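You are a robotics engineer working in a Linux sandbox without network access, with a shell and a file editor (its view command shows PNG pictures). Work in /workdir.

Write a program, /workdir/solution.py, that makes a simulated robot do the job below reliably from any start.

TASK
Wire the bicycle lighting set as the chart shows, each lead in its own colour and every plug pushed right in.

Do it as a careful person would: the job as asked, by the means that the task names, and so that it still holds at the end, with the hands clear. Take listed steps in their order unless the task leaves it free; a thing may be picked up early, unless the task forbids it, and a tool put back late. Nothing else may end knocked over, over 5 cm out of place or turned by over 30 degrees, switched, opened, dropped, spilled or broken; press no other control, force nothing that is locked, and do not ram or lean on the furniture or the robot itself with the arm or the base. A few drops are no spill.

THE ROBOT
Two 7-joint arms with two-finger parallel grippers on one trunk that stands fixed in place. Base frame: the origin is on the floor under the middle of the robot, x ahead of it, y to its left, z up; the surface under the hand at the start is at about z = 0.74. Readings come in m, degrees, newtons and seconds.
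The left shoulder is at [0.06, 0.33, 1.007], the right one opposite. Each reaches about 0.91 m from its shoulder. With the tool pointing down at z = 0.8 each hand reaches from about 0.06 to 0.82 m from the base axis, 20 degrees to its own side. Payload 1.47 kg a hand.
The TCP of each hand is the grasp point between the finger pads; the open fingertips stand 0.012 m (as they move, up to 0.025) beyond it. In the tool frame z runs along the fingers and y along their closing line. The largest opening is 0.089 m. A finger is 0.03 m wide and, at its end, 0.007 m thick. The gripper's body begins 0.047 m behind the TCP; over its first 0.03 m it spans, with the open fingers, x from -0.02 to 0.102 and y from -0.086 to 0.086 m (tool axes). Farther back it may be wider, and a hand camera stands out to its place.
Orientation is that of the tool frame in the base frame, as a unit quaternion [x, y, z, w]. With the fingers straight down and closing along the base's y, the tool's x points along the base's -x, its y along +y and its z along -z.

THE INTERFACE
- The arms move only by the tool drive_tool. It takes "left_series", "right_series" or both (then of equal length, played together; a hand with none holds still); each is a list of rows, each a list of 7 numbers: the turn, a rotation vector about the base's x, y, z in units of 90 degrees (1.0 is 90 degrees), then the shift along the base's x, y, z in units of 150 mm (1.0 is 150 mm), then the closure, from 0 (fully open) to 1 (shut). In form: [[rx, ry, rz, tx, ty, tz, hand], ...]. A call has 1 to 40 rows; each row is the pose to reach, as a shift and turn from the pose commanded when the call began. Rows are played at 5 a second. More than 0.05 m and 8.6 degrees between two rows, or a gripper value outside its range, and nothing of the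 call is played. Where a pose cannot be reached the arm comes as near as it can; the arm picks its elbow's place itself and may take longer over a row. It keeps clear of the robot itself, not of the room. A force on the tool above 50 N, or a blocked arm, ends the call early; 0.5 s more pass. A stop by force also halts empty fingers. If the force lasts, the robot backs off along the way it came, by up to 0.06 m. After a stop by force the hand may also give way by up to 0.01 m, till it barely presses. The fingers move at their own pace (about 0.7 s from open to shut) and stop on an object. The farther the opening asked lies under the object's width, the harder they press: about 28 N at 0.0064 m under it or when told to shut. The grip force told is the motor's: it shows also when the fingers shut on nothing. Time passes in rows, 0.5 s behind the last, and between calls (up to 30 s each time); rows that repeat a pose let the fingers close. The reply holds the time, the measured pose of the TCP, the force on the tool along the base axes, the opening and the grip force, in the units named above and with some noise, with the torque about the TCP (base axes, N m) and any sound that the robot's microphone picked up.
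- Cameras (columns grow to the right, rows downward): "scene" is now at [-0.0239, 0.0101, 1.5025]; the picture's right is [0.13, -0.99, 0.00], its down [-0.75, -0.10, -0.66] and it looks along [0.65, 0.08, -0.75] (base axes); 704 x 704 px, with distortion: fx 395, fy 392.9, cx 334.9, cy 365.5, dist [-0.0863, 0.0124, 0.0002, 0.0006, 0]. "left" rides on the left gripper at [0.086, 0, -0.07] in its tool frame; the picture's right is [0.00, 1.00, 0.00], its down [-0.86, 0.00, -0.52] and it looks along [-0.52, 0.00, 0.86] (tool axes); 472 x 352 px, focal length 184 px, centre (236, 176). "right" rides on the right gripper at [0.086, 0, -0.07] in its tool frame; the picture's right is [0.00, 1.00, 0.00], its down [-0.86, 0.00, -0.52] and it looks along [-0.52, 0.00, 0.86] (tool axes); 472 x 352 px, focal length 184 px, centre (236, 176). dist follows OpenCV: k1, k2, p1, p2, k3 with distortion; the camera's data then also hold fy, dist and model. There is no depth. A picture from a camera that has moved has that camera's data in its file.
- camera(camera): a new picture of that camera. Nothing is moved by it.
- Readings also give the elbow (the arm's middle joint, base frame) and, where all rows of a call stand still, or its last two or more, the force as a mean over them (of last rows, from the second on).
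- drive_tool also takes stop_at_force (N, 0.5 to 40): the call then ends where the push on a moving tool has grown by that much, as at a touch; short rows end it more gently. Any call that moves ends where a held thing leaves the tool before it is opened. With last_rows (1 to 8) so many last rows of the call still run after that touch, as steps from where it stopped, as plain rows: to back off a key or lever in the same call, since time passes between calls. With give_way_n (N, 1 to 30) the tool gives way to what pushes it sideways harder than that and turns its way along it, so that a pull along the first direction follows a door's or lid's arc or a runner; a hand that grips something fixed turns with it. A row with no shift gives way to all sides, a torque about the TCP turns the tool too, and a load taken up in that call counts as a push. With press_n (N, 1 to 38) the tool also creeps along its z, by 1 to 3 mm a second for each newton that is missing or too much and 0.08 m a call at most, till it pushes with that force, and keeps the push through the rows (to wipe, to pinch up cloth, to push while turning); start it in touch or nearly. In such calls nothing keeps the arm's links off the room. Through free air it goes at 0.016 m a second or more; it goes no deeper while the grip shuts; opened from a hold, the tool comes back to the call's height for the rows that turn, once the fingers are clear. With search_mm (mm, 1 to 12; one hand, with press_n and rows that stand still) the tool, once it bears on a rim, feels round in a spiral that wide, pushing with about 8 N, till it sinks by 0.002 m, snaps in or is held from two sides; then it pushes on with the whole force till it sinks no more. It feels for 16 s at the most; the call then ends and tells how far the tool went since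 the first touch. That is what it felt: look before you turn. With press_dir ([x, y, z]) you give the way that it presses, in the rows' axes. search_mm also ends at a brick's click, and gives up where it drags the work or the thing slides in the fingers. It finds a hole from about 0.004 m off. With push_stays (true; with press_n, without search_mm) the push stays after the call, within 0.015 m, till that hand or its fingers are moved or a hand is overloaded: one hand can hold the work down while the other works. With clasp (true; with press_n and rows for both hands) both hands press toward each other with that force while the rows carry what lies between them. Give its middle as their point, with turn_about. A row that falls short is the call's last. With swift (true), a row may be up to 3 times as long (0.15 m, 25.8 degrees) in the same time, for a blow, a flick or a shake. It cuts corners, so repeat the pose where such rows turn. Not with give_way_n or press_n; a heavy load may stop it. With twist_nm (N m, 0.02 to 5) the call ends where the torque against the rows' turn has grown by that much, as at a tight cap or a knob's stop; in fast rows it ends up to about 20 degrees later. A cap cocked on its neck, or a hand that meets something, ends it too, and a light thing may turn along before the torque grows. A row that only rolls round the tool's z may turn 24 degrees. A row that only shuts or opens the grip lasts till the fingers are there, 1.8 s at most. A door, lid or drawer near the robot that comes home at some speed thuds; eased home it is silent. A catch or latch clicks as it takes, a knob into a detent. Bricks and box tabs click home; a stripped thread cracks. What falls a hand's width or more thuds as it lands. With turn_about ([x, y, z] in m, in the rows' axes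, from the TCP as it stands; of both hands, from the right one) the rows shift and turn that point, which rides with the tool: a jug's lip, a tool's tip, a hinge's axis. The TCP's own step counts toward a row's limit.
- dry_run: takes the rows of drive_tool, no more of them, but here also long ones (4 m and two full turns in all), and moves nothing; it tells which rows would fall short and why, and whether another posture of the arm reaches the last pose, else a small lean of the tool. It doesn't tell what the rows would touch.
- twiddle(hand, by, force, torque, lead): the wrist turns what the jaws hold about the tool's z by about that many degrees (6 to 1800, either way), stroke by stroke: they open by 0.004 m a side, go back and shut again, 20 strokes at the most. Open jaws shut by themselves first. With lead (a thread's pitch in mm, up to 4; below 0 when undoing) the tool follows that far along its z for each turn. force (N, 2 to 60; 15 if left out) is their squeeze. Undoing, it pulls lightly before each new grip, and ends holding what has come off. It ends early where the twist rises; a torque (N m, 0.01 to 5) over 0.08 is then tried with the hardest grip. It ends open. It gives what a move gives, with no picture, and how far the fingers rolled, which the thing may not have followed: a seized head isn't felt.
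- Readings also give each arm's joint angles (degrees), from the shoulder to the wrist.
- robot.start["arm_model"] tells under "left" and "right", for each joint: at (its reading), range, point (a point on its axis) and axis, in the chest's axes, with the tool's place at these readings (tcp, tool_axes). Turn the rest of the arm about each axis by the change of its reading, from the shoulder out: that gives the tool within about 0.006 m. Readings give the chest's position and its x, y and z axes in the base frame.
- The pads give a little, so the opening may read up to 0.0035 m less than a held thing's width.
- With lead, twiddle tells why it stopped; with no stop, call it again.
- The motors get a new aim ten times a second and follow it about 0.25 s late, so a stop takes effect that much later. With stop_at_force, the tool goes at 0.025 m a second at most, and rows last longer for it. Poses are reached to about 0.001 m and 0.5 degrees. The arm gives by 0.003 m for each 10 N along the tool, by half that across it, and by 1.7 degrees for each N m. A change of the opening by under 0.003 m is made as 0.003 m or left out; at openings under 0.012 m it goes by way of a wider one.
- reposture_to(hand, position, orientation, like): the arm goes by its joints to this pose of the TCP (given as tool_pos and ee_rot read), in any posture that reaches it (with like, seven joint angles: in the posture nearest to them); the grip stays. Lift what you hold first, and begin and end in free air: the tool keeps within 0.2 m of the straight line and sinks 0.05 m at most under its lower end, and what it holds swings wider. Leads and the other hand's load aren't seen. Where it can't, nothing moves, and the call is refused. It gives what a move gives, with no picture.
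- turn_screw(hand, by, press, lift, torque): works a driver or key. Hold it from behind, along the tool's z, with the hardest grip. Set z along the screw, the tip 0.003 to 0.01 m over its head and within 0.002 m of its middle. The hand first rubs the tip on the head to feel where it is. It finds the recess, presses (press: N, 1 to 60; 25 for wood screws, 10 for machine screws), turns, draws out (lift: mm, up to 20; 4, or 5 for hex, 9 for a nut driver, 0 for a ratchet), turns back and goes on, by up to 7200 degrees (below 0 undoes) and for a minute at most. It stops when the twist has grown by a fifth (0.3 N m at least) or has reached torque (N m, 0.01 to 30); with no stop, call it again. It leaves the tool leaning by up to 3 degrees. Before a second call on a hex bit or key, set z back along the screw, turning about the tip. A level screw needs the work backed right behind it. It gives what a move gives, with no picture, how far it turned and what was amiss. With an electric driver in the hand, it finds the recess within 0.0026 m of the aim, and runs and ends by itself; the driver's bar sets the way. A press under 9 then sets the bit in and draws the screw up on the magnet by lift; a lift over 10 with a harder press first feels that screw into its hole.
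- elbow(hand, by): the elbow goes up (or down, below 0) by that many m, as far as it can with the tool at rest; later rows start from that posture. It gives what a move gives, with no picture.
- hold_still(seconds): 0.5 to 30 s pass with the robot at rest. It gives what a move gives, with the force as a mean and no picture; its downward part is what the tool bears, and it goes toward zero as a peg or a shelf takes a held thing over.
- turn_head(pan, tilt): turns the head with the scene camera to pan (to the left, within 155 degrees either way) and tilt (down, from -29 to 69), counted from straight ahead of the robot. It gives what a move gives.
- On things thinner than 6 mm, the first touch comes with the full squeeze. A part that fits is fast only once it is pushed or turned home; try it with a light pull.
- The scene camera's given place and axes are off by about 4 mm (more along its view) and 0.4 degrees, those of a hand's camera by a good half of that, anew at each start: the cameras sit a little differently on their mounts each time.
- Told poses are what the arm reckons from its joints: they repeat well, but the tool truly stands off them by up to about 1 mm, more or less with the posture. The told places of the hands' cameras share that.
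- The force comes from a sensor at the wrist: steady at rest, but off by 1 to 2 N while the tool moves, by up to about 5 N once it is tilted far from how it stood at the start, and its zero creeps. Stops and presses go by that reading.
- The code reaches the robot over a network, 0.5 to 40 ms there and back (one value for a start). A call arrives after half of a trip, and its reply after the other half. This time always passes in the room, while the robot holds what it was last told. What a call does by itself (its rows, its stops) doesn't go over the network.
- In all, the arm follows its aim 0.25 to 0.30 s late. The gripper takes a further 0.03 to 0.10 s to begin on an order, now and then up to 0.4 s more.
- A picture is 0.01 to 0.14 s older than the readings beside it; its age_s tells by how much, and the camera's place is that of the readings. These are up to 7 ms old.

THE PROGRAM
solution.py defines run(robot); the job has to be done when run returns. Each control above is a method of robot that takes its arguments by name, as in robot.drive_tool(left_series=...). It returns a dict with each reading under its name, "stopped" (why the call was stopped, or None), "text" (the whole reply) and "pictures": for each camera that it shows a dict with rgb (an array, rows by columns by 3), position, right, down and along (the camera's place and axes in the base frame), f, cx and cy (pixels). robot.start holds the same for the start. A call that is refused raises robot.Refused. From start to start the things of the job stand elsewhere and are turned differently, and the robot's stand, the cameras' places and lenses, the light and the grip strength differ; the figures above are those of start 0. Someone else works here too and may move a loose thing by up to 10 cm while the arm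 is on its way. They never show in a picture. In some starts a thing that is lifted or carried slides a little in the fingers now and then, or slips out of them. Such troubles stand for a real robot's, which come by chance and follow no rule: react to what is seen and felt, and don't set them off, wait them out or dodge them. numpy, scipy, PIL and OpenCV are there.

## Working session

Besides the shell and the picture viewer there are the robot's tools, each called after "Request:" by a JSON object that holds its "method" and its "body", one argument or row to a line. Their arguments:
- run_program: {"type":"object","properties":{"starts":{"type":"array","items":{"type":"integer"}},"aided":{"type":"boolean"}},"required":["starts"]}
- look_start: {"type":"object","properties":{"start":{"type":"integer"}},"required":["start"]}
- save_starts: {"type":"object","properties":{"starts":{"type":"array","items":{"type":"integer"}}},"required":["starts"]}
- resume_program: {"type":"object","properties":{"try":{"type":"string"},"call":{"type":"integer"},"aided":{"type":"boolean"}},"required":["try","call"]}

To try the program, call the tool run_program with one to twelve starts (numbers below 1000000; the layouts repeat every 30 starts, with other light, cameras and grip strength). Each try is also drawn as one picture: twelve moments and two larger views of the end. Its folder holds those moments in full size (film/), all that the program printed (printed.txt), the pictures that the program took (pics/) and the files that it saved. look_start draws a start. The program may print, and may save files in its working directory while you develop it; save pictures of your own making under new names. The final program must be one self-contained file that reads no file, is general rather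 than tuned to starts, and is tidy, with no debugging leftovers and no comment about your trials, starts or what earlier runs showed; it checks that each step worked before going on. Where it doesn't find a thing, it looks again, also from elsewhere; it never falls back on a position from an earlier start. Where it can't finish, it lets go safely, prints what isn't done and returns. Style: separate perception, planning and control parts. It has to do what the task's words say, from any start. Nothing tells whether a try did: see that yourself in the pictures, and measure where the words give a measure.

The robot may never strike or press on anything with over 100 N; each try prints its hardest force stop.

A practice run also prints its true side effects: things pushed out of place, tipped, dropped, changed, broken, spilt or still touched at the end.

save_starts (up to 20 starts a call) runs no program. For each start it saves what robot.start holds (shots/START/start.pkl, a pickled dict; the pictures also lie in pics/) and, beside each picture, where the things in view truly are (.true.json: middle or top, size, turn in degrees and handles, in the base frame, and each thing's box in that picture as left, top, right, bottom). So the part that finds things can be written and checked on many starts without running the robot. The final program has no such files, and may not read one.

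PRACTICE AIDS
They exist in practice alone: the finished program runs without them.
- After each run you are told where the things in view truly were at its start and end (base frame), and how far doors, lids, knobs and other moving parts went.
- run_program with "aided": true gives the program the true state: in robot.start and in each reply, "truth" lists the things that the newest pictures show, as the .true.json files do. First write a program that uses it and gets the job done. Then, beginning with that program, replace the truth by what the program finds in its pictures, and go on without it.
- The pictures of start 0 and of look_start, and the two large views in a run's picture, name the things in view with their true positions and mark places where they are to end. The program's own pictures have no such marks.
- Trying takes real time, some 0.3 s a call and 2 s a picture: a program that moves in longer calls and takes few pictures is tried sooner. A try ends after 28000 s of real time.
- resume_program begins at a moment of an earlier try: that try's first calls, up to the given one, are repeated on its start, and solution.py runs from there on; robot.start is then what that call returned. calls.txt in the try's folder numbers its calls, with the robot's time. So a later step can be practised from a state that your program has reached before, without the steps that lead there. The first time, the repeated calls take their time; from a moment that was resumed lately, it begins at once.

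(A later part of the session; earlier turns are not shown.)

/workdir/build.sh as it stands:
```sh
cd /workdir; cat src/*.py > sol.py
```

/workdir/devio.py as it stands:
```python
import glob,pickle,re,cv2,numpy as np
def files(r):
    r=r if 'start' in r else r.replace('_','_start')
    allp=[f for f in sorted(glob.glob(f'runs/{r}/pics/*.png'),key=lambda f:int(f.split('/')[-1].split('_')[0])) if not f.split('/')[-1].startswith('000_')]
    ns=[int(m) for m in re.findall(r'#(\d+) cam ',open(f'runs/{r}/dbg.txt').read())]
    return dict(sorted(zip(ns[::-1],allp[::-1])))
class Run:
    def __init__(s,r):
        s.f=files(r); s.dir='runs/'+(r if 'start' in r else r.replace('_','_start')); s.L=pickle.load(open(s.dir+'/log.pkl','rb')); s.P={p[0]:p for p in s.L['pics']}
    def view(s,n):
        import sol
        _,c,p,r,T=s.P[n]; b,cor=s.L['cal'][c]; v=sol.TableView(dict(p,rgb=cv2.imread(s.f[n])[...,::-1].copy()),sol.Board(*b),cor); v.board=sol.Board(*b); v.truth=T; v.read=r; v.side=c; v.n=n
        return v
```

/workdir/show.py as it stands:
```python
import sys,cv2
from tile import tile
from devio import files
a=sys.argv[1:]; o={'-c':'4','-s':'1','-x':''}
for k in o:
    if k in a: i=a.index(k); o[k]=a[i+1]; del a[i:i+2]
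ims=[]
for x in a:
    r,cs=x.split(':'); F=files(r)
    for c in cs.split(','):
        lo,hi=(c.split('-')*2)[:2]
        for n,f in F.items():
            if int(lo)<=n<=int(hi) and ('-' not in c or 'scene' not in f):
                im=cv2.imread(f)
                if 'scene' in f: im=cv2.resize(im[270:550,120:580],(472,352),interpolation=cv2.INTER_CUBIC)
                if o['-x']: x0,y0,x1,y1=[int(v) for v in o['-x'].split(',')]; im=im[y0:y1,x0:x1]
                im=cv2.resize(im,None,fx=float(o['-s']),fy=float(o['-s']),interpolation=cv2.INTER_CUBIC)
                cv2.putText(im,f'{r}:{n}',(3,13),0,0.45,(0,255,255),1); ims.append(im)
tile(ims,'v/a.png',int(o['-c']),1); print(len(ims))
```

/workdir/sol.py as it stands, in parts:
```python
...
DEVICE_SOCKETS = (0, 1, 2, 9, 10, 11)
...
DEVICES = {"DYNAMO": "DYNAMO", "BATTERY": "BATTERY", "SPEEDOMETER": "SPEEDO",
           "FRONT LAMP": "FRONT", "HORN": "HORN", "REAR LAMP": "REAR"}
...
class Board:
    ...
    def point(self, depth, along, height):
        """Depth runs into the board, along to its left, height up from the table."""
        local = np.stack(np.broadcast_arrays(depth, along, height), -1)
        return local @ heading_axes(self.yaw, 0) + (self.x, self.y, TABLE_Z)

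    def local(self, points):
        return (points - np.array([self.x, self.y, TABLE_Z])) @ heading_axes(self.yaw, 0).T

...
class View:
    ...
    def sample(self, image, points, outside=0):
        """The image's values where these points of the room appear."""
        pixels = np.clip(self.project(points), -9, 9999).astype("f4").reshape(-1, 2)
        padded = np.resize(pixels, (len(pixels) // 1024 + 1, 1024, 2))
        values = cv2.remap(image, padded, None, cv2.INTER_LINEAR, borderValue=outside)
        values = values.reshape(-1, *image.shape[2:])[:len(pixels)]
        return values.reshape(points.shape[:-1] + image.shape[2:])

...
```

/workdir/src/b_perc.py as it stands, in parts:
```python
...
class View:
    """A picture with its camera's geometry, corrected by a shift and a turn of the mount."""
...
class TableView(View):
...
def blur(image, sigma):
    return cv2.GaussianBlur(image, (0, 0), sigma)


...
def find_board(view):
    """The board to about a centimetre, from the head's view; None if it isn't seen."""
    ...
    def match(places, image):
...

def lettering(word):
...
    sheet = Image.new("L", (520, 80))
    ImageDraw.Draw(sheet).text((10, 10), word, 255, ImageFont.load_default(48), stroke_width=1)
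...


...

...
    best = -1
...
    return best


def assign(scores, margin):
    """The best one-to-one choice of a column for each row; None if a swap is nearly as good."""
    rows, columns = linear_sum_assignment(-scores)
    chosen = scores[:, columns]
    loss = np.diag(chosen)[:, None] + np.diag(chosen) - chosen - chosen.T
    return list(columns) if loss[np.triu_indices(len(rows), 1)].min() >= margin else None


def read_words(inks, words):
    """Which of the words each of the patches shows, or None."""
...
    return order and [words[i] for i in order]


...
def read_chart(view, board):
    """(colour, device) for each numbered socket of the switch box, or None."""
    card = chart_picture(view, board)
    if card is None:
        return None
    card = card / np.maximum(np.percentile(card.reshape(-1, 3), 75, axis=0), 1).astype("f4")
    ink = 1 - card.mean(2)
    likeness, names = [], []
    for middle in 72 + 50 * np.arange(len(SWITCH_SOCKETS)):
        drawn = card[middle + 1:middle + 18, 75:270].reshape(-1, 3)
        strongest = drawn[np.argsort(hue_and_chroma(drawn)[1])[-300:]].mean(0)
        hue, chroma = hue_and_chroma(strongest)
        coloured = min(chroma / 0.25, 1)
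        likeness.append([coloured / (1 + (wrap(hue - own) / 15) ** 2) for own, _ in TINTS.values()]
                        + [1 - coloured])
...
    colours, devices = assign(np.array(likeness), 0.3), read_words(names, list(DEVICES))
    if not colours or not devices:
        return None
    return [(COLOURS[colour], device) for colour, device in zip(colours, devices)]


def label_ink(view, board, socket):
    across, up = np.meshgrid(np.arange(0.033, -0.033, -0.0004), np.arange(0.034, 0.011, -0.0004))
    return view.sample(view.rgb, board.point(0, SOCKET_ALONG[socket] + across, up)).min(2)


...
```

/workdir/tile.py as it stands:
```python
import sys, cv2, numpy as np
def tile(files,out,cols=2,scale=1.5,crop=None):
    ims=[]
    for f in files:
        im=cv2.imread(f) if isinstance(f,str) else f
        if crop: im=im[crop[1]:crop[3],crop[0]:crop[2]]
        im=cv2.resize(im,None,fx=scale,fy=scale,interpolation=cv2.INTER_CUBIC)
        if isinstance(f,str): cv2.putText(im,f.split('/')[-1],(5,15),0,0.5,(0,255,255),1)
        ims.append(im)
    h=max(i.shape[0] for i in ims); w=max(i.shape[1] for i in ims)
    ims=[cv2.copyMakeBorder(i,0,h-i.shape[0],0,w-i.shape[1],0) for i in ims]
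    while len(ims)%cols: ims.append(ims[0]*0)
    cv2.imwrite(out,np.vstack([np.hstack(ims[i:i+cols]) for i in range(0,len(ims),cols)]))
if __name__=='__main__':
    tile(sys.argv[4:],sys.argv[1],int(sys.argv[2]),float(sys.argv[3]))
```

View /workdir/v/a.png

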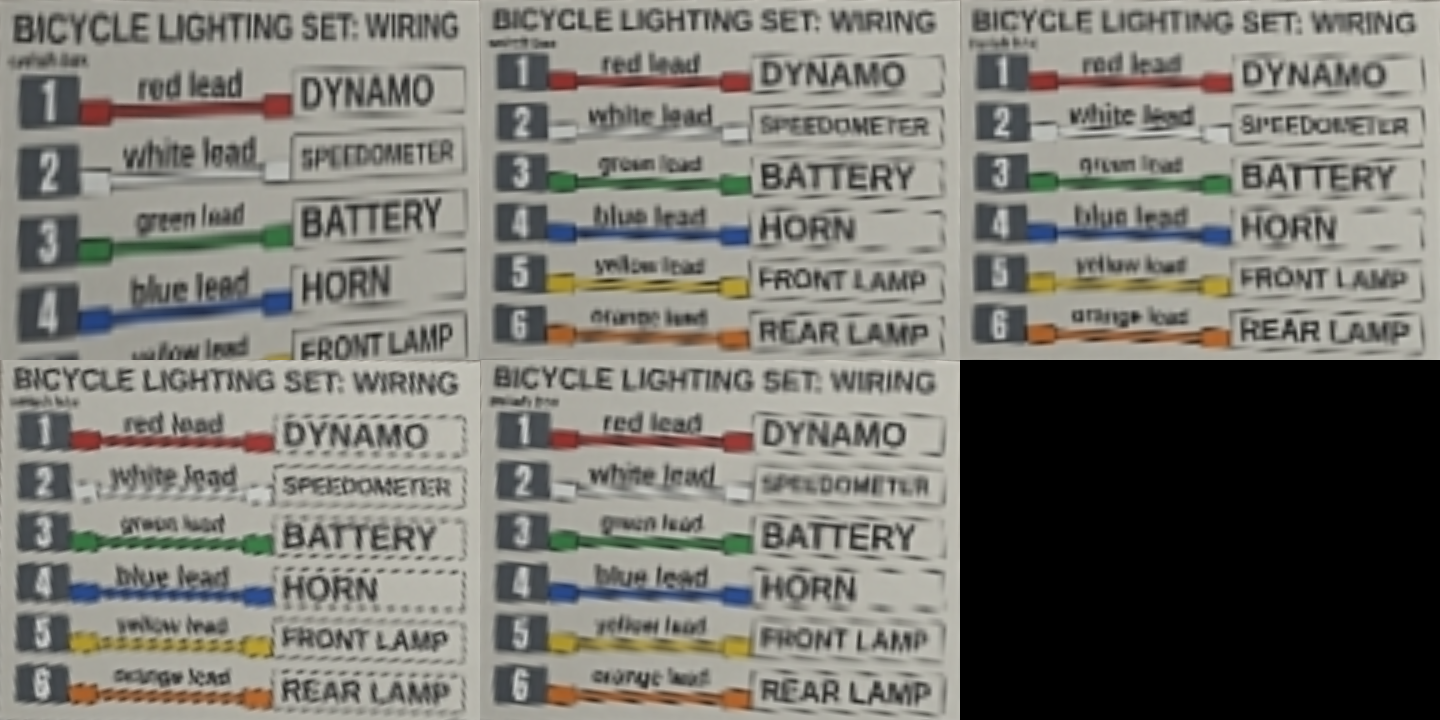

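```bash
cd /workdir && python - <<'E'
import re
s=open('src/b_perc.py').read()
a=s.index('def word_shape(ink):'); b=s.index('def assign(scores, margin):')
s=s[:a]+'''def lettering(word):
    """A word as it would be printed, cut to its ink."""
    sheet = Image.new("L", (520, 80))
    ImageDraw.Draw(sheet).text((10, 10), word, 255, ImageFont.load_default(48), stroke_width=1)
    return np.asarray(sheet.crop(sheet.getbbox()), "f4")


def word_score(ink, word):
    """How well a word, at the best size and place, matches the writing on a patch."""
    def strokes(image):
        return blur(image, 1.3) - blur(image, 5)

    letters, patch = lettering(word), strokes(np.pad(ink.astype("f4"), 8, "edge"))
    best = -1
    for height, width in itertools.product(range(12, 29, 2), range(60, ink.shape[1], 3)):
        if 0.55 < width / height / len(word) < 1.25:
            pattern = np.pad(cv2.resize(letters, (width, height), interpolation=cv2.INTER_AREA), ((2, 2), (6, 6)))
            best = max(best, cv2.matchTemplate(patch, strokes(pattern), cv2.TM_CCOEFF_NORMED).max())
    return best


'''+s[b:]
s=s.replace('''    scores = np.array([word_shape(ink) for ink in inks]) @ np.array([lettering(w) for w in words]).T
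    order = assign(scores, 0.15)
''','''    order = assign(np.array([[word_score(ink, word) for word in words] for ink in inks]), 0.12)
''')
s=s.replace("names.append(boxed_word(ink[middle - 26:middle + 27, 272:472]))","names.append(ink[middle - 20:middle + 28, 270:470])")
a=s.index('def boxed_word(ink):'); b=s.index('def label_ink(')
s=s[:a]+s[b:]
s=s.replace('''np.meshgrid(np.arange(0.031, -0.031, -0.00025), np.arange(0.033, 0.0125, -0.00025))''','''np.meshgrid(np.arange(0.033, -0.033, -0.0004), np.arange(0.034, 0.011, -0.0004))''')
open('src/b_perc.py','w').write(s)
E
sh build.sh; cat > t9.py <<'E'
import sys,json,cv2,numpy as np,glob,time,os
from sol import *
import sol
from devio import *
oa=sol.assign; M=[]
def a(s,m):
    rows,cols=linear_sum_assignment(-s); ch=s[:,cols]; loss=np.diag(ch)[:,None]+np.diag(ch)-ch-ch.T
    M.append((round(float(loss[np.triu_indices(6,1)].min()),2),round(float(np.diag(ch).min()),2))); return oa(s,m)
sol.assign=a
RIGHT=[('red','DYNAMO'),('white','SPEEDOMETER'),('green','BATTERY'),('blue','HORN'),('yellow','FRONT LAMP'),('orange','REAR LAMP')]
fs=sorted(glob.glob('runs/010_start5/pics/0*scene.png'))[1:]+[sorted(glob.glob(d+'/pics/0*scene.png'))[1] for d in sorted(glob.glob('runs/0*')) if len(glob.glob(d+'/pics/0*scene.png'))>1][-18:]+sorted(glob.glob('shots/*/pics/000_scene.png'))
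for f in fs:
    p=json.load(open(f[:-4]+'.json')); p['rgb']=cv2.imread(f)[...,::-1].copy()
    v=View(p); b=find_board(v); M.clear(); t=time.time()
    r=b and read_chart(v,b); print(f,'OK' if r==RIGHT else r,M,round(time.time()-t,1))
for d in sorted(glob.glob('runs/010*')):
    R=Run(d[5:])
    if R.L['cal']['left'][0] is None: continue
    inks=[]; M.clear()
    for side,ss in(('left',DEVICE_SOCKETS[:3]),('right',DEVICE_SOCKETS[3:])):
        n=min(k for k,p in R.P.items() if p[1]==side); v=R.view(n); inks+=[label_ink(v,v.board,s) for s in ss]
    print(d,read_words(inks,list(DEVICES.values())),M)
E
python t9.py
```

```text
runs/010_start5/pics/005_scene.png OK [(1.39, 0.83), (0.4, 0.64)] 4.6
runs/010_start5/pics/007_scene.png OK [(1.39, 0.83), (0.43, 0.65)] 4.4
runs/010_start5/pics/009_scene.png OK [(1.38, 0.84), (0.44, 0.71)] 4.9
runs/010_start5/pics/011_scene.png OK [(1.38, 0.83), (0.4, 0.67)] 4.3
runs/003_start0/pics/003_scene.png OK [(1.39, 0.78), (0.47, 0.73)] 5.4
runs/004_start0/pics/063_scene.png OK [(1.39, 0.8), (0.47, 0.73)] 5.2
runs/005_start0/pics/004_scene.png OK [(1.39, 0.8), (0.47, 0.73)] 4.2
runs/006_start0/pics/005_scene.png OK [(1.39, 0.81), (0.42, 0.72)] 4.2
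runs/006_start12/pics/005_scene.png OK [(1.38, 0.84), (0.4, 0.71)] 5.3
runs/006_start22/pics/005_scene.png OK [(1.38, 0.84), (0.41, 0.68)] 5.9
runs/008_start0/pics/005_scene.png OK [(1.39, 0.81), (0.38, 0.72)] 5.7
runs/008_start12/pics/005_scene.png OK [(1.38, 0.82), (0.39, 0.7)] 4.1
runs/008_start22/pics/005_scene.png OK [(1.38, 0.84), (0.42, 0.67)] 4.1
runs/008_start3/pics/005_scene.png OK [(1.38, 0.82), (0.41, 0.73)] 4.1
runs/010_start0/pics/005_scene.png OK [(1.39, 0.82), (0.42, 0.71)] 4.0
runs/010_start1/pics/005_scene.png OK [(1.38, 0.84), (0.32, 0.68)] 4.2
runs/010_start12/pics/005_scene.png OK [(1.38, 0.82), (0.35, 0.7)] 4.2
runs/010_start2/pics/005_scene.png OK [(1.38, 0.85), (0.36, 0.73)] 4.5
runs/010_start22/pics/005_scene.png OK [(1.38, 0.84), (0.39, 0.67)] 5.2
runs/010_start3/pics/005_scene.png OK [(1.38, 0.8), (0.42, 0.74)] 4.5
runs/010_start4/pics/005_scene.png OK [(1.38, 0.82), (0.25, 0.68)] 4.3
runs/010_start5/pics/005_scene.png OK [(1.39, 0.83), (0.4, 0.64)] 4.1
shots/0/pics/000_scene.png OK [(1.36, 0.91), (0.23, 0.52)] 4.6
shots/1/pics/000_scene.png None [(1.37, 0.83), (0.0, 0.48)] 4.8
shots/10/pics/000_scene.png None [(1.39, 0.78), (0.02, 0.43)] 5.1
shots/11/pics/000_scene.png None [(0.22, 0.04), (0.0, 0.5)] 5.6
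shots/12/pics/000_scene.png OK [(1.35, 0.83), (0.33, 0.56)] 4.6
shots/13/pics/000_scene.png OK [(1.38, 0.81), (0.35, 0.56)] 4.5
shots/14/pics/000_scene.png None [] 0.0
shots/15/pics/000_scene.png None [] 0.0
shots/16/pics/000_scene.png None [(1.37, 0.8), (0.07, 0.45)] 5.6
shots/17/pics/000_scene.png None [(0.03, 0.0), (0.02, 0.41)] 4.2
shots/18/pics/000_scene.png None [(0.21, 0.3), (0.01, 0.44)] 4.8
shots/19/pics/000_scene.png None [(1.36, 0.86), (0.02, 0.45)] 4.5
shots/2/pics/000_scene.png None [(1.03, 0.56), (0.0, 0.31)] 6.0
shots/20/pics/000_scene.png OK [(1.37, 0.83), (0.5, 0.75)] 6.1
shots/21/pics/000_scene.png None [(0.21, 0.25), (0.02, 0.39)] 7.0
shots/22/pics/000_scene.png None [(0.01, 0.01), (0.02, 0.56)] 4.1
shots/23/pics/000_scene.png None [(0.01, 0.0), (0.0, 0.38)] 4.2
shots/24/pics/000_scene.png None [(0.0, 0.01), (0.04, 0.56)] 4.0
shots/25/pics/000_scene.png OK [(1.35, 0.84), (0.3, 0.64)] 4.5
shots/26/pics/000_scene.png None [(0.03, 0.01), (0.0, 0.29)] 4.3
shots/27/pics/000_scene.png OK [(1.38, 0.83), (0.36, 0.63)] 5.4
shots/28/pics/000_scene.png None [(0.01, 0.0), (0.04, 0.52)] 4.0
shots/29/pics/000_scene.png None [(0.95, 0.52), (0.0, 0.53)] 4.6
shots/3/pics/000_scene.png None [(0.0, 0.0), (0.02, 0.36)] 5.0
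shots/4/pics/000_scene.png None [(0.05, 0.03), (0.01, 0.4)] 4.1
shots/5/pics/000_scene.png None [(0.0, 0.0), (0.0, 0.48)] 4.1
shots/6/pics/000_scene.png None [(0.0, 0.0), (0.09, 0.34)] 4.8
shots/7/pics/000_scene.png OK [(1.36, 0.84), (0.36, 0.6)] 5.6
shots/8/pics/000_scene.png None [(0.87, 0.48), (0.0, 0.41)] 5.3
shots/9/pics/000_scene.png None [(0.0, 0.0), (0.02, 0.48)] 6.1
runs/010_start0 ['DYNAMO', 'BATTERY', 'SPEEDO', 'FRONT', 'HORN', 'REAR'] [(0.32, 0.63)]
runs/010_start1 ['DYNAMO', 'BATTERY', 'SPEEDO', 'FRONT', 'HORN', 'REAR'] [(0.34, 0.61)]
runs/010_start12 ['DYNAMO', 'BATTERY', 'SPEEDO', 'FRONT', 'HORN', 'REAR'] [(0.59, 0.74)]
runs/010_start2 ['DYNAMO', 'BATTERY', 'SPEEDO', 'FRONT', 'HORN', 'REAR'] [(0.56, 0.71)]
runs/010_start22 ['DYNAMO', 'BATTERY', 'SPEEDO', 'FRONT', 'HORN', 'REAR'] [(0.49, 0.69)]
runs/010_start3 ['DYNAMO', 'BATTERY', 'SPEEDO', 'FRONT', 'HORN', 'REAR'] [(0.43, 0.66)]
runs/010_start4 ['DYNAMO', 'BATTERY', 'SPEEDO', 'FRONT', 'HORN', 'REAR'] [(0.58, 0.72)]
```

```bash
cd /workdir && for s in 0 22 3 1; do echo "== $s"; grep -E "^(wire|shift|>>>|highest|measure_plug|measure_cord)|short" runs/010_start$s/dbg.txt | grep -B4 "trying again" | grep -v "plug is in" | cut -c1-260; done
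```

```text
== 0
highest_beside [[V155, V158, V160], yellow, (514.1,-195.3,746.5 y-30.2 p0.0), 0.011] -> -inf 
push_home [, right, (588.4,-111.5,801.1 y0.0 p6.3)] -> True short [-0.6 -0.6 -0.1]
shift [, Shift(blue right0/20 (243.3,322.2,742.0 y-91.5 p0.0) top (369.1,-209.8,1026.7 y-133.2 p0.0) end (286.3,17.3,773.0 y-133.2 p0.0))]
>>> trying again: it found no way there; nothing moved
shift [, Shift(blue right0/20 (254.4,294.4,742.0 y-58.2 p0.0) top (378.0,-210.7,1007.8 y-95.4 p0.0) end (266.5,-17.8,773.0 y-95.4 p0.0))]
  #186 dry [('right hand would fall short', 'row 3, 8 (row 3: the arm would meet the other arm; short by 0.036 m and 0.0 degrees; another posture of the arm reaches the last pose)')]
>>> trying again: the right arm can't carry the blue lead that way
--
highest_beside [[V193, V196, V198], blue, (284.2,267.2,742.0 y-33.7 p0.0), 0.007] -> -inf 
wire [, Wiring(blue, left0/20, (402.1,10.7,746.5 y28.5 p0.0), 6)]
measure_plug [[V212, V215, V217], blue, (403.9,13.4,746.5 y29.0 p0.0)] -> (403.3,13.1,748.9 y29.3 p-1.0) TRUTH err [ 0.8  0.8 -0.1] yaw 29.0 tilt 90 z 0.749
highest_beside [[V212, V215, V217], blue, (400.3,11.4,748.9 y29.3 p-1.0), 0.011] -> 0.748 
>>> trying again: something lies in the way of the blue plug
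--
wire [, Wiring(blue, left0/20, (402.1,10.7,746.5 y30.2 p0.0), 6)]
measure_plug [[V252, V255, V257], blue, (403.7,13.6,746.5 y32.2 p0.0)] -> (404.4,13.4,746.5 y30.8 p0.0) TRUTH err [ 2.   0.5 -2.5] yaw 30.0 tilt 90 z 0.749
highest_beside [[V252, V255, V257], blue, (401.4,11.6,746.5 y30.8 p0.0), 0.011] -> 0.749 
>>> trying again: something lies in the way of the blue plug
== 22
wire [, Wiring(green, right0/20, (506.7,-117.8,746.5 y-62.5 p0.0), 5)]
measure_plug [[V373, V376, V378], green, (506.7,-120.5,746.5 y-65.0 p0.0)] -> (506.9,-120.5,746.5 y-64.6 p0.0) TRUTH err [-1.   1.5  0.5] yaw -64.0 tilt 90 z 0.746
highest_beside [[V373, V376, V378], green, (505.4,-117.3,746.5 y-64.6 p0.0), 0.011] -> 0.792 
>>> trying again: something lies in the way of the green plug
--
highest_beside [[V385, V388, V390], green, (423.6,33.1,743.0 y-83.0 p0.0), 0.007] -> -inf 
wire [, Wiring(green, right0/20, (514.5,103.4,746.5 y-80.2 p0.0), 5)]
measure_plug [[V404, V407, V409], green, (513.2,102.3,746.5 y-82.5 p0.0)] -> (513.5,101.8,746.5 y-81.9 p0.0) TRUTH err [-1.8  0.7 -0.5] yaw -81.0 tilt 89 z 0.747
highest_beside [[V404, V407, V409], green, (513.0,105.3,746.5 y-81.9 p0.0), 0.011] -> 0.786 
>>> trying again: something lies in the way of the green plug
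== 3
wire [, Wiring(yellow, left0/20, (482.5,-68.1,746.5 y34.0 p0.0), 7)]
measure_plug [[V65, V68, V70], yellow, (485.4,-66.4,746.5 y36.0 p0.0)] -> (485.4,-66.6,746.5 y35.6 p0.0) TRUTH err [1.2 0.9 0.5] yaw 35.0 tilt 90 z 0.746
highest_beside [[V65, V68, V70], yellow, (482.6,-68.6,746.5 y35.6 p0.0), 0.011] -> 0.751 
>>> trying again: something lies in the way of the yellow plug
--
wire [, Wiring(orange, right0/72, (505.2,-237.6,746.5 y27.0 p0.0), 8)]
measure_plug [[V148, V151, V153], orange, (505.8,-235.8,746.5 y29.0 p0.0)] -> (505.8,-235.8,746.5 y29.0 p0.0) 
highest_beside [[V148, V151, V153], orange, (502.8,-237.5,746.5 y29.0 p0.0), 0.011] -> 0.772 
>>> trying again: something lies in the way of the orange plug
== 1
shift [, Shift(blue right0/20 (475.7,-284.7,745.3 y-67.0 p0.0) top (422.7,-264.4,861.3 y-52.3 p0.0) end (370.0,-173.4,773.0 y-52.3 p0.0))]
measure_cord [[V248, V251, V253], blue, (475.7,-284.7,745.3 y-67.0 p0.0)] -> (475.7,-284.7,745.0 y-67.0 p0.0) 
highest_beside [[V248, V251, V253], blue, (475.7,-284.7,745.0 y-67.0 p0.0), 0.007] -> 0.769 
>>> trying again: something lies close to the blue cord
--
shift [, Shift(green left0/20 (453.0,-201.0,742.0 y78.5 p-0.0) top (586.6,246.1,1029.4 y95.2 p0.0) end (378.5,245.8,773.0 y95.2 p0.0))]
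measure_cord [[V395, V398, V400], green, (453.0,-201.0,742.0 y78.5 p-0.0)] -> (455.0,-201.4,742.0 y72.5 p0.0) 
highest_beside [[V395, V398, V400], green, (455.0,-201.4,742.0 y72.5 p0.0), 0.007] -> 0.79 
>>> trying again: something lies close to the green cord
shift [, Shift(green left0/20 (453.6,-230.7,742.0 y108.5 p-0.0) top (568.4,253.5,1024.3 y131.1 p0.0) end (391.1,211.7,773.0 y131.1 p0.0))]
  #408 dry [('left hand would fall short', 'row 8 (row 8: the arm is stretched; short by 0.035 m and 0.0 degrees; another posture of the arm reaches the last pose)')]
>>> trying again: the left arm can't carry the green lead that way
shift [, Shift(green left0/20 (453.1,-228.4,742.0 y105.0 p-0.0) top (573.5,253.4,1026.7 y126.8 p0.0) end (387.9,211.1,773.0 y126.8 p0.0))]
  #416 dry [('left hand would fall short', 'row 7 (row 7: the arm is stretched; short by 0.032 m and 0.0 degrees; another posture of the arm reaches the last pose)')]
>>> trying again: the left arm can't carry the green lead that way
--
highest_beside [[V423, V426, V428], green, (469.3,-263.7,742.0 y122.5 p0.0), 0.007] -> -inf 
wire [, Wiring(green, left0/58, (432.8,-115.1,746.5 y-12.0 p0.0), 1)]
measure_plug [[V442, V445, V447], green, (432.8,-118.3,746.5 y-10.2 p0.0)] -> (432.8,-118.5,746.5 y-10.2 p0.0) TRUTH err [ 0.7  0.7 -0.5] yaw -12.0 tilt 90 z 0.747
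highest_beside [[V442, V445, V447], green, (429.4,-117.8,746.5 y-10.2 p0.0), 0.011] -> 0.788 
>>> trying again: something lies in the way of the green plug
```

```bash
cd /workdir && python show.py 010_22:373-378,404-409 010_3:65-70,148-153 010_1:248-253,395-400,442-447 010_0:212-217 -c 6 -s 1.4 -x 126,40,346,270
```

```text
24
```

View /workdir/v/a.png

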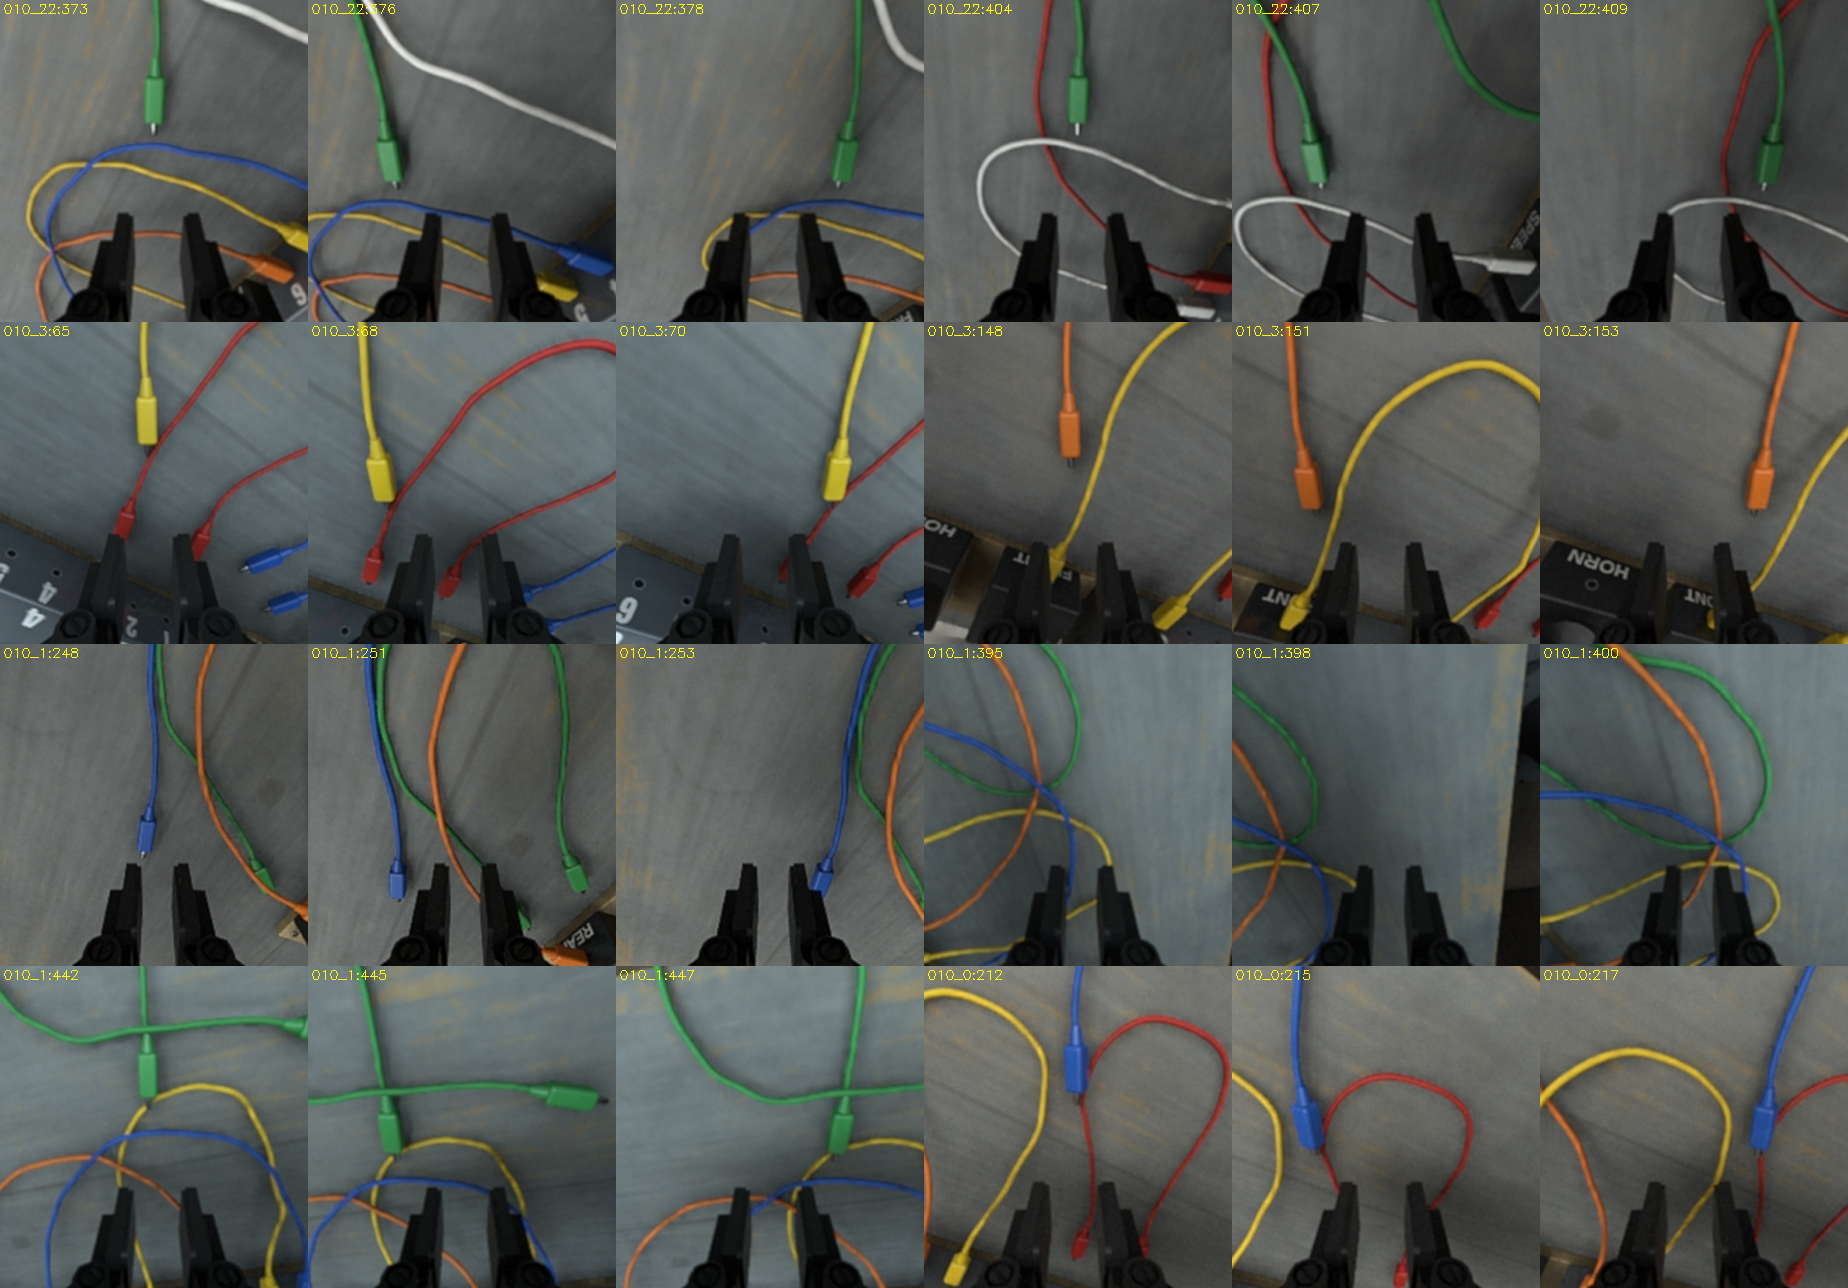

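```bash
cd /workdir && cat > lg.py <<'E'
import sys,re
r=sys.argv[1].replace('_','_start'); lo,hi=[int(x) for x in (sys.argv[2:4] or (0,99999))]
n=0; scene=0; line=''
for l in open(f'runs/{r}/dbg.txt'):
    m=re.match(r'\s+#(\d+) ',l)
    if m:
        n=int(m.group(1))
        if 'cam scene' in l: scene=n
        f=re.search(r'F \[(.*?)\]',l)
        if lo<=n<=hi and f and 'press' not in l and max(abs(float(x)) for x in f.group(1).split(','))>12 and 'snap' not in l: line+=f' [F#{n} {f.group(1)}]'
        continue
    if not lo<=n<=hi: continue
    if l.startswith(('wire','shift','inspect')):
        print(line); l=re.sub(r'\.\d| p-?0','',l.strip()); line=f'S{scene} '+l.replace('wire [, Wiring','W').replace('shift [, Shift','S').replace(')]','')
    elif l.startswith('>>>'): line+=' => '+l[4:].strip().replace('trying again: ','')[:45]
    elif l.startswith('highest') and 'inf' not in l: line+=' hb'+l.split('->')[1].strip()
    elif l.startswith('push_home'): line+=' '+l.split('->')[1].strip()
    elif l.startswith('seating_gap') and len(sys.argv)>4: line+=' gap'+l.split('->')[1].strip()
print(line)
E
python lg.py 010_12 | cut -c1-220 | sed -n '10,60p'
```

```text
S215 S(orange right0/20 (535,-236,742 y-147) top (598,-129,937 y-183) end (517,-129,773 y-183) => the orange cord isn't where it was seen
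S227 S(orange right0/20 (507,-246,742 y-152) top (597,-246,967 y-191) end (496,-184,773 y-191) => the orange cord isn't where it was seen
S239 S(orange right0/20 (548,-211,744 y-98) top (598,-105,908 y-199) end (548,-84,773 y-199) => the orange cord isn't where it was seen
S251 S(blue left0/20 (321,166,746 y93) top (613,20,1028 y92) end (369,20,773 y92)
S270 W(blue, right0/40, (552,-38,746 y-5), 10 hb0.76 => something lies in the way of the blue plug
S282 S(blue left0/20 (353,21,742 y93) top (613,20,1028 y92) end (369,20,773 y92)
S301 W(blue, right0/40, (554,-36,746 y-3), 10 hb0.76 => something lies in the way of the blue plug
S313 S(blue left0/20 (351,19,742 y98) top (613,20,1028 y92) end (369,20,773 y92)
S332 W(blue, right0/40, (555,-36,746 y-5), 10 hb0.762 => something lies in the way of the blue plug
S344 S(blue left0/20 (354,21,742 y89) top (613,20,1028 y92) end (369,20,773 y92)
S363 W(white, left0/58, (599,366,746 y7), 4 True short [-2.3  0.3  1.1] => white plug is in
S391 W(white, left0/20, (579,375,746 y77), 2 True short [0.7 0.2 0.3] => white plug is in
S417 S(green left0/20 (366,-295,742 y47) top (638,238,1024 y49) end (441,279,773 y49) => the left arm can't carry the green lead that 
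S425 S(green left1/20 (396,-280,742 y-174) top (598,230,1013 y-158) end (463,308,773 y-158) => the left arm can't carry the green lead that 
S433 S(green left1/20 (368,-291,742 y-141) top (632,238,1028 y-120) end (435,280,773 y-120) => it found no way there; nothing moved
S437 S(green right1/20 (353,-322,742 y85) top (447,-150,1029 y178) end (404,-391,773 y178)
S456 W(green, left0/40, (404,-192,746 y77), 1 True short [ 1.4 -0.  -0.1] => green plug is in
S484 W(green, right0/20, (485,-122,746 y-91), 5 hb0.7695 => something lies in the way of the green plug
S496 S(green left0/20 (500,15,742 y92) top (560,353,949 y209) end (417,270,773 y209) hb0.778 => something lies close to the green cord
S508 S(green right0/20 (492,-55,745 y-99) top (639,-0,884 y-3) end (542,16,773 y-3) hb0.75 => something lies close to the green cord
S520 S(green right0/20 (497,-20,743 y-100) top (640,5,913 y8) end (511,5,773 y8) hb0.789 => something lies close to the green cord
S532 S(green left1/20 (500,15,742 y-94) top (470,250,949 y-270) end (470,85,773 y-270)
S551 W(green, left0/20, (481,168,746 y165), 5 hb0.746 => something lies in the way of the green plug
S563 S(green left0/40 (533,151,745 y156) top (639,-0,896 y-18) end (530,18,773 y-18) hb0.78 => something lies close to the green cord
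S575 S(green left0/20 (564,133,743 y148) top (655,5,919 y-8) end (520,5,773 y-8) hb0.781 => something lies close to the green cord
S587 S(green left1/-40 (604,107,742 y-17) top (628,298,979 y-123) end (483,173,773 y-123) hb0.772 => the left hand didn't get through (None)
S600 S(orange right0/20 (534,-229,743 y-149) top (599,-231,937 y-203) end (524,-179,773 y-203) => the orange cord isn't where it was seen
S612 S(orange right0/20 (509,-234,742 y-166) top (597,-231,961 y-193) end (502,-171,773 y-193) => the orange cord isn't where it was seen
S624 S(orange right0/20 (483,-248,742 y-132) top (605,-228,988 y-145) end (467,-264,773 y-145) => the orange cord isn't where it was seen
S636 S(orange right0/20 (537,-225,743 y-133) top (597,-114,925 y-187) end (529,-114,773 y-187) => the orange cord isn't where it was seen
S648 S(orange right0/20 (470,-275,742 y-96) top (603,-418,973 y-210) end (571,-193,773 y-210)
S667 W(orange, right0/20, (548,-388,746 y-97), 8 True short [1.7 1.3 0. ] => orange plug is in
S693 W(blue, right0/40, (555,-29,746 y-7), 10 True short [-1.3  1.5  1. ] => blue plug is in
S720 S(blue left0/20 (541,-21,744 y64) top (640,-9,890 y-7) end (535,-9,773 y-7)
S739 W(blue, left0/20, (597,-1,746 y53), 6 True short [-0.1  0.1  0.7] => blue plug is in
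S765 W(green, left0/20, (481,168,746 y164), 5 hb0.746 => something lies in the way of the green plug
S777 S(green left0/20 (533,151,745 y157) top (608,17,890 y12) end (509,-18,773 y12) hb0.781 => something lies close to the green cord
S789 S(green left0/40 (579,123,742 y144) top (654,14,937 y-13) end (504,41,773 y-13) hb0.764 => something lies close to the green cord
S801 S(green left1/-40 (604,106,742 y-18) top (622,298,973 y-128) end (487,176,773 y-128) hb0.771 => the left hand didn't get through (None)
S814 S(green right1/20 (533,152,745 y154) top (593,8,896 y331) end (488,46,773 y331) hb0.7848 => something lies close to the green cord
S826 S(green left1/-40 (605,109,742 y-22) top (628,298,979 y-123) end (483,173,773 y-123) hb0.771
S845 W(green, left0/20, (557,273,746 y51), 5 hb0.77 => something lies in the way of the green plug
S857 S(green left0/20 (507,192,743 y68) top (654,26,913 y18) end (527,4,773 y18)
S876 W(green, right0/20, (477,90,746 y-125), 5 hb0.749 => something lies in the way of the green plug
S888 S(green left1/20 (528,130,745 y-171) top (655,20,908 y-350) end (532,20,773 y-350) hb0.775 => something lies close to the green cord
S900 S(green left0/20 (585,121,742 y172) top (512,323,967 y61) end (449,151,773 y61) hb0.764
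S919 W(green, left0/20, (498,263,746 y108), 5 hb0.764 => something lies in the way of the green plug
S931 S(green left0/20 (499,205,745 y58) top (655,20,919 y-8) end (520,20,773 y-8)
S950 W(green, right0/20, (556,37,746 y-63), 5 hb0.776 => something lies in the way of the green plug
S962 S(green left0/20 (454,95,742 y154) top (545,353,943 y211) end (408,273,773 y211) hb0.755 => something lies close to the green cord
S974 S(green left0/20 (439,118,742 y78) top (601,298,973 y208) end (502,176,773 y208) hb0.751 => something lies close to the green cord
```

```bash
cd /workdir && python lg.py 010_12 | cut -c1-220 | sed -n '1,9p;61,90p'; cat scenes.py; python t8.py 010_12:189,215,251,270,301,417,456,484,496,532,551,600,667,720,765,845,876,950
```

```text
 => chart: 1 - red - DYNAMO => chart: 2 - white - SPEEDOMETER => chart: 3 - green - BATTERY => chart: 4 - blue - HORN => chart: 5 - yellow - FRONT LAMP => chart: 6 - orange - REAR LAMP
S33 W(red, left0/72, (599,122,746 y23), 0 True short [-0.  -0.1  0.1] => red plug is in
S59 W(red, left0/72, (628,65,746 y-25), 3 True short [-0.6  0.3  0.8] => red plug is in
S86 W(yellow, right0/20, (611,-102,746 y-29), 9 True short [0.5 1.4 0.2] => yellow plug is in
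S111 W(yellow, right0/20, (648,-47,746 y-0), 7 True short [-0.4  1.3  0. ] => yellow plug is in
S138 W(orange, right0/72, (649,-214,746 y5), 11 True short [ 0.1  0.9 -0.3] => orange plug is in
S165 W(orange, right0/72, (640,-150,746 y30), 8 hb0.781 => something lies in the way of the orange plug
S177 S(orange right0/20 (528,-209,742 y-151) top (598,-129,937 y-183) end (517,-129,773 y-183)
S196 S(orange right0/20 (484,-213,742 y-147) top (598,-129,937 y-183) end (517,-129,773 y-183)
S986 S(green left0/20 (454,143,742 y56) top (597,313,1000 y186) end (481,174,773 y186) [F#1003 13.8, 4.2, -9.0]
S1005 W(green, right0/20, (435,192,746 y-83), 5 True short [0.5 1.3 0.1] => green plug is in
S1005 inspect [] => stopped: it found no way there; nothing moved => all leads are in
import sys,cv2,re,numpy as np
from devio import *
from tile import tile
import sol
ims=[]
for x in sys.argv[1:]:
    r,_,rng=x.partition(':'); R=Run(r); lo,hi=[int(v) for v in (rng or '0-9999').split('-')]; txt=open(R.dir+'/dbg.txt').read(); last=None
    for n,f in R.f.items():
        if 'scene' in f and lo<=n<=hi and n>12:
            v=R.view(n); a,d=np.meshgrid(np.arange(.58,-.58,-.0025),np.arange(.07,-.42,-.0025)); im=v.sample(v.rgb,v.board.point(d,a,0.004))[...,::-1].copy()
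            if last is not None and (np.abs(cv2.GaussianBlur(im.astype('f4')-last,(0,0),1)).max(2)>30).sum()<15: continue
            last=im.astype('f4'); im=cv2.convertScaleAbs(im,alpha=120/v.table_colour.mean())
            m=re.search(r'move_plug \[, (\w+).*?(\d+)\]',txt[txt.index(f'#{n} cam'):])
            cv2.putText(im,f'{r}:{n} '+(' '.join(m.groups()) if m else ''),(3,190),0,0.45,(0,255,255),1); ims.append(im)
tile(ims,'v/a.png',4,1); print(len(ims))Traceback (most recent call last):
  File "/workdir/t8.py", line 29, in <module>
    v=R.view(n); S=seats(R,n); B=v.board; P=Planner(K,B,WIR); t=time.time()
  File "/workdir/devio.py", line 12, in view
    _,c,p,r,T=s.P[n]; b,cor=s.L['cal'][c]; v=sol.TableView(dict(p,rgb=cv2.imread(s.f[n])[...,::-1].copy()),sol.Board(*b),cor); v.board=sol.Board(*b); v.truth=T; v.read=r; v.side=c; v.n=n
              ~~~^^^
KeyError: 189
```

View /workdir/v/a.png

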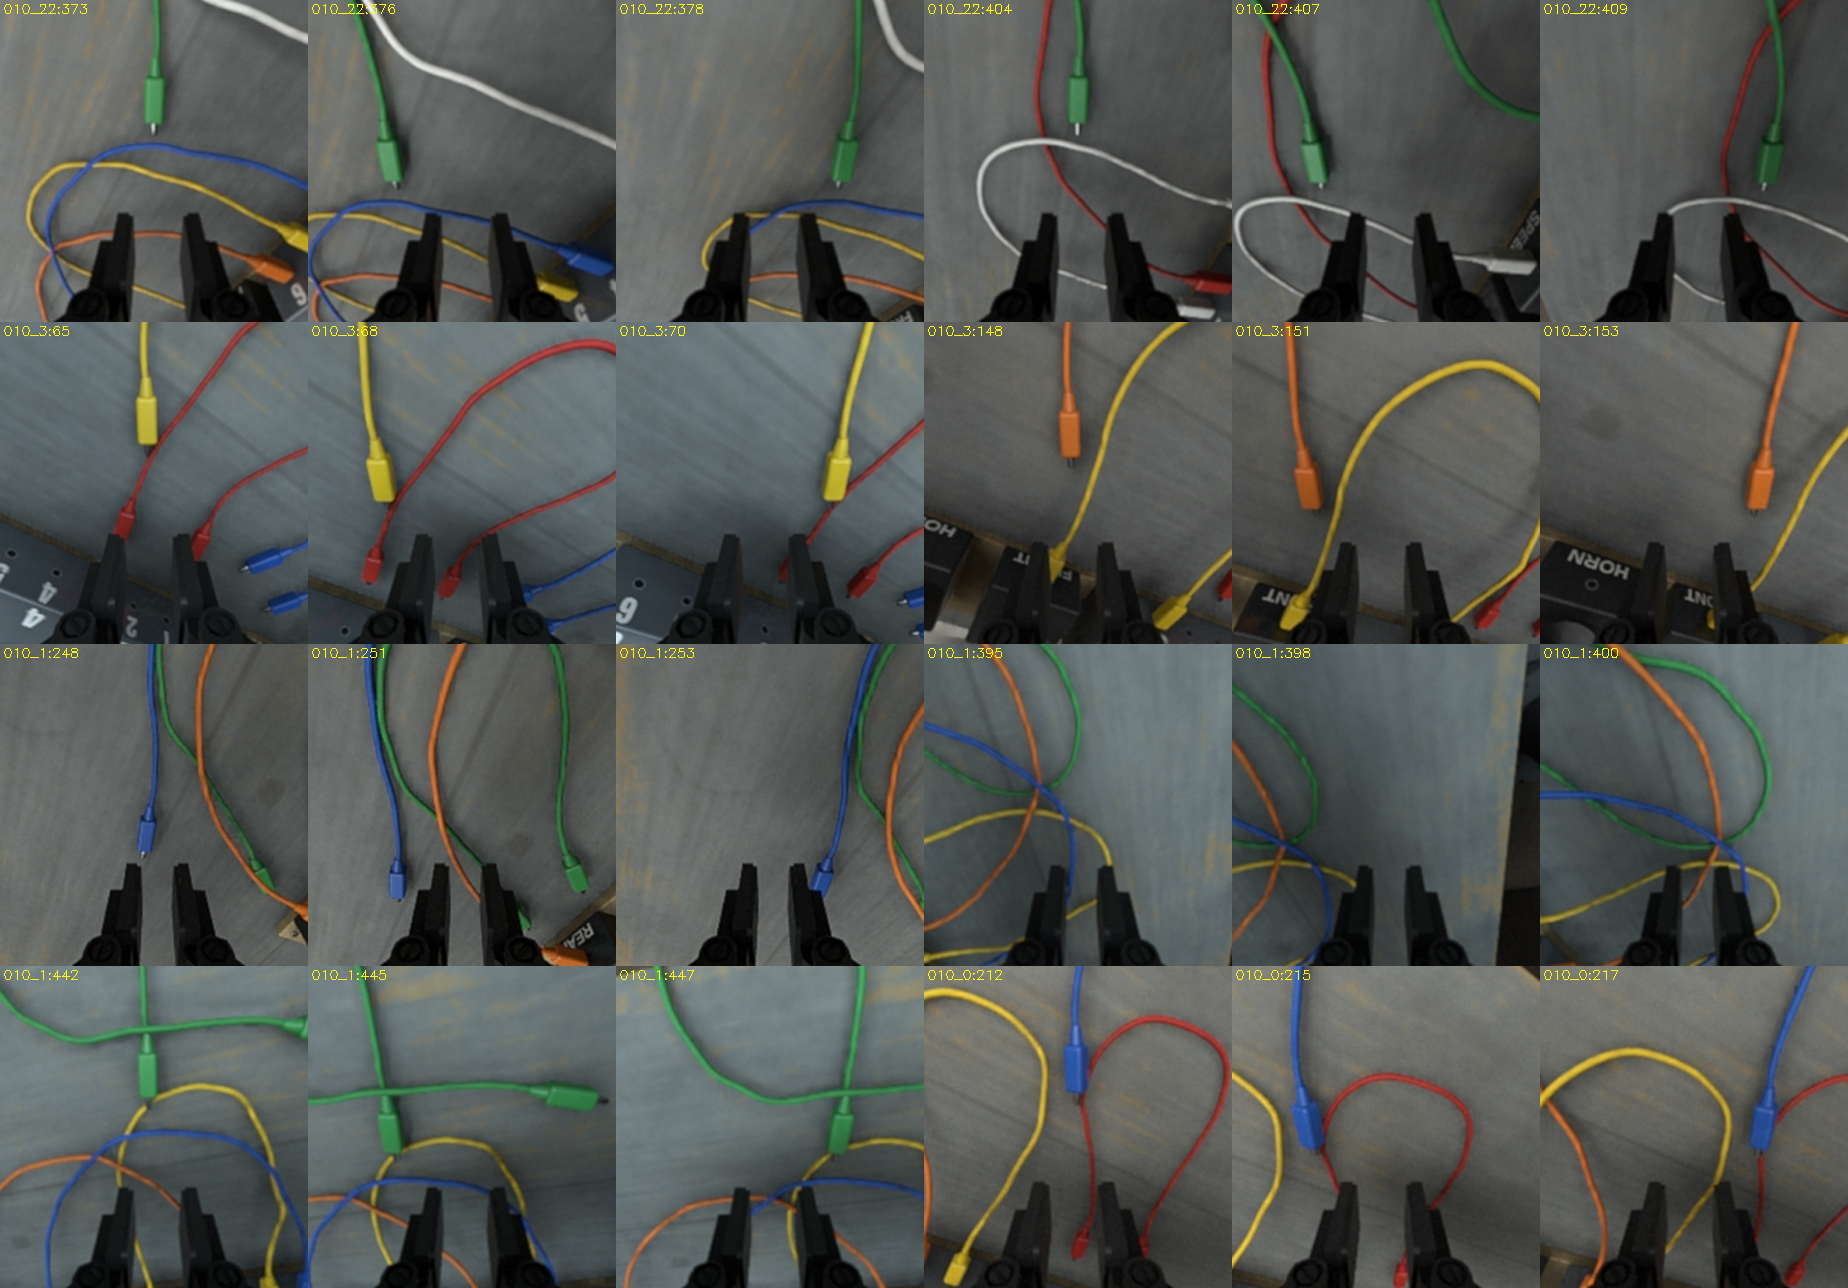

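```bash
cd /workdir && cat > scenes.py <<'E'
import sys,cv2,re,numpy as np
from devio import *
from tile import tile
import sol
ims=[]
for x in sys.argv[1:]:
    r,_,rng=x.partition(':'); R=Run(r); lo,hi=[int(v) for v in (rng or '0-9999').split('-')]; txt=open(R.dir+'/dbg.txt').read(); last=None
    for n,f in R.f.items():
        if 'scene' in f and lo<=n<=hi and n>12:
            v=R.view(n); res=.0025; a,d=np.meshgrid(np.arange(.58,-.58,-res),np.arange(.07,-.42,-res)); im=v.sample(v.rgb,v.board.point(d,a,0.004))[...,::-1].copy()
            if last is not None and (np.abs(cv2.GaussianBlur(im.astype('f4')-last,(0,0),1)).max(2)>30).sum()<15: im=ims[-1]; new=False
            else: last=im.astype('f4'); im=cv2.convertScaleAbs(im,alpha=120/v.table_colour.mean()); new=True
            m=re.search(r'(wire|shift) \[, \w+\((\w+),? (\S+?),? \((\S+?),(\S+?),.*',txt[txt.index(f'#{n} cam'):])
            def px(x,y): l=v.board.local(np.array([float(x),float(y),0])/1000); return int((.58-l[1])/res),int((.07-l[0])/res)
            if m:
                cv2.circle(im,px(*m.groups()[3:5]),6,(255,0,255) if m[1]=='wire' else (255,255,0),1)
                e=re.search(r'end \((\S+?),(\S+?),',m[0])
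                if e: cv2.drawMarker(im,px(*e.groups()),(255,255,0),cv2.MARKER_CROSS,5)
            if new: cv2.putText(im,f'{r}:{n} '+(' '.join(m.groups()[:3]) if m else ''),(3,190),0,0.45,(0,255,255),1); ims.append(im)
tile(ims,'v/a.png',4,1); print(len(ims))
E
python scenes.py 010_12:138-1100
```

```text
36
```

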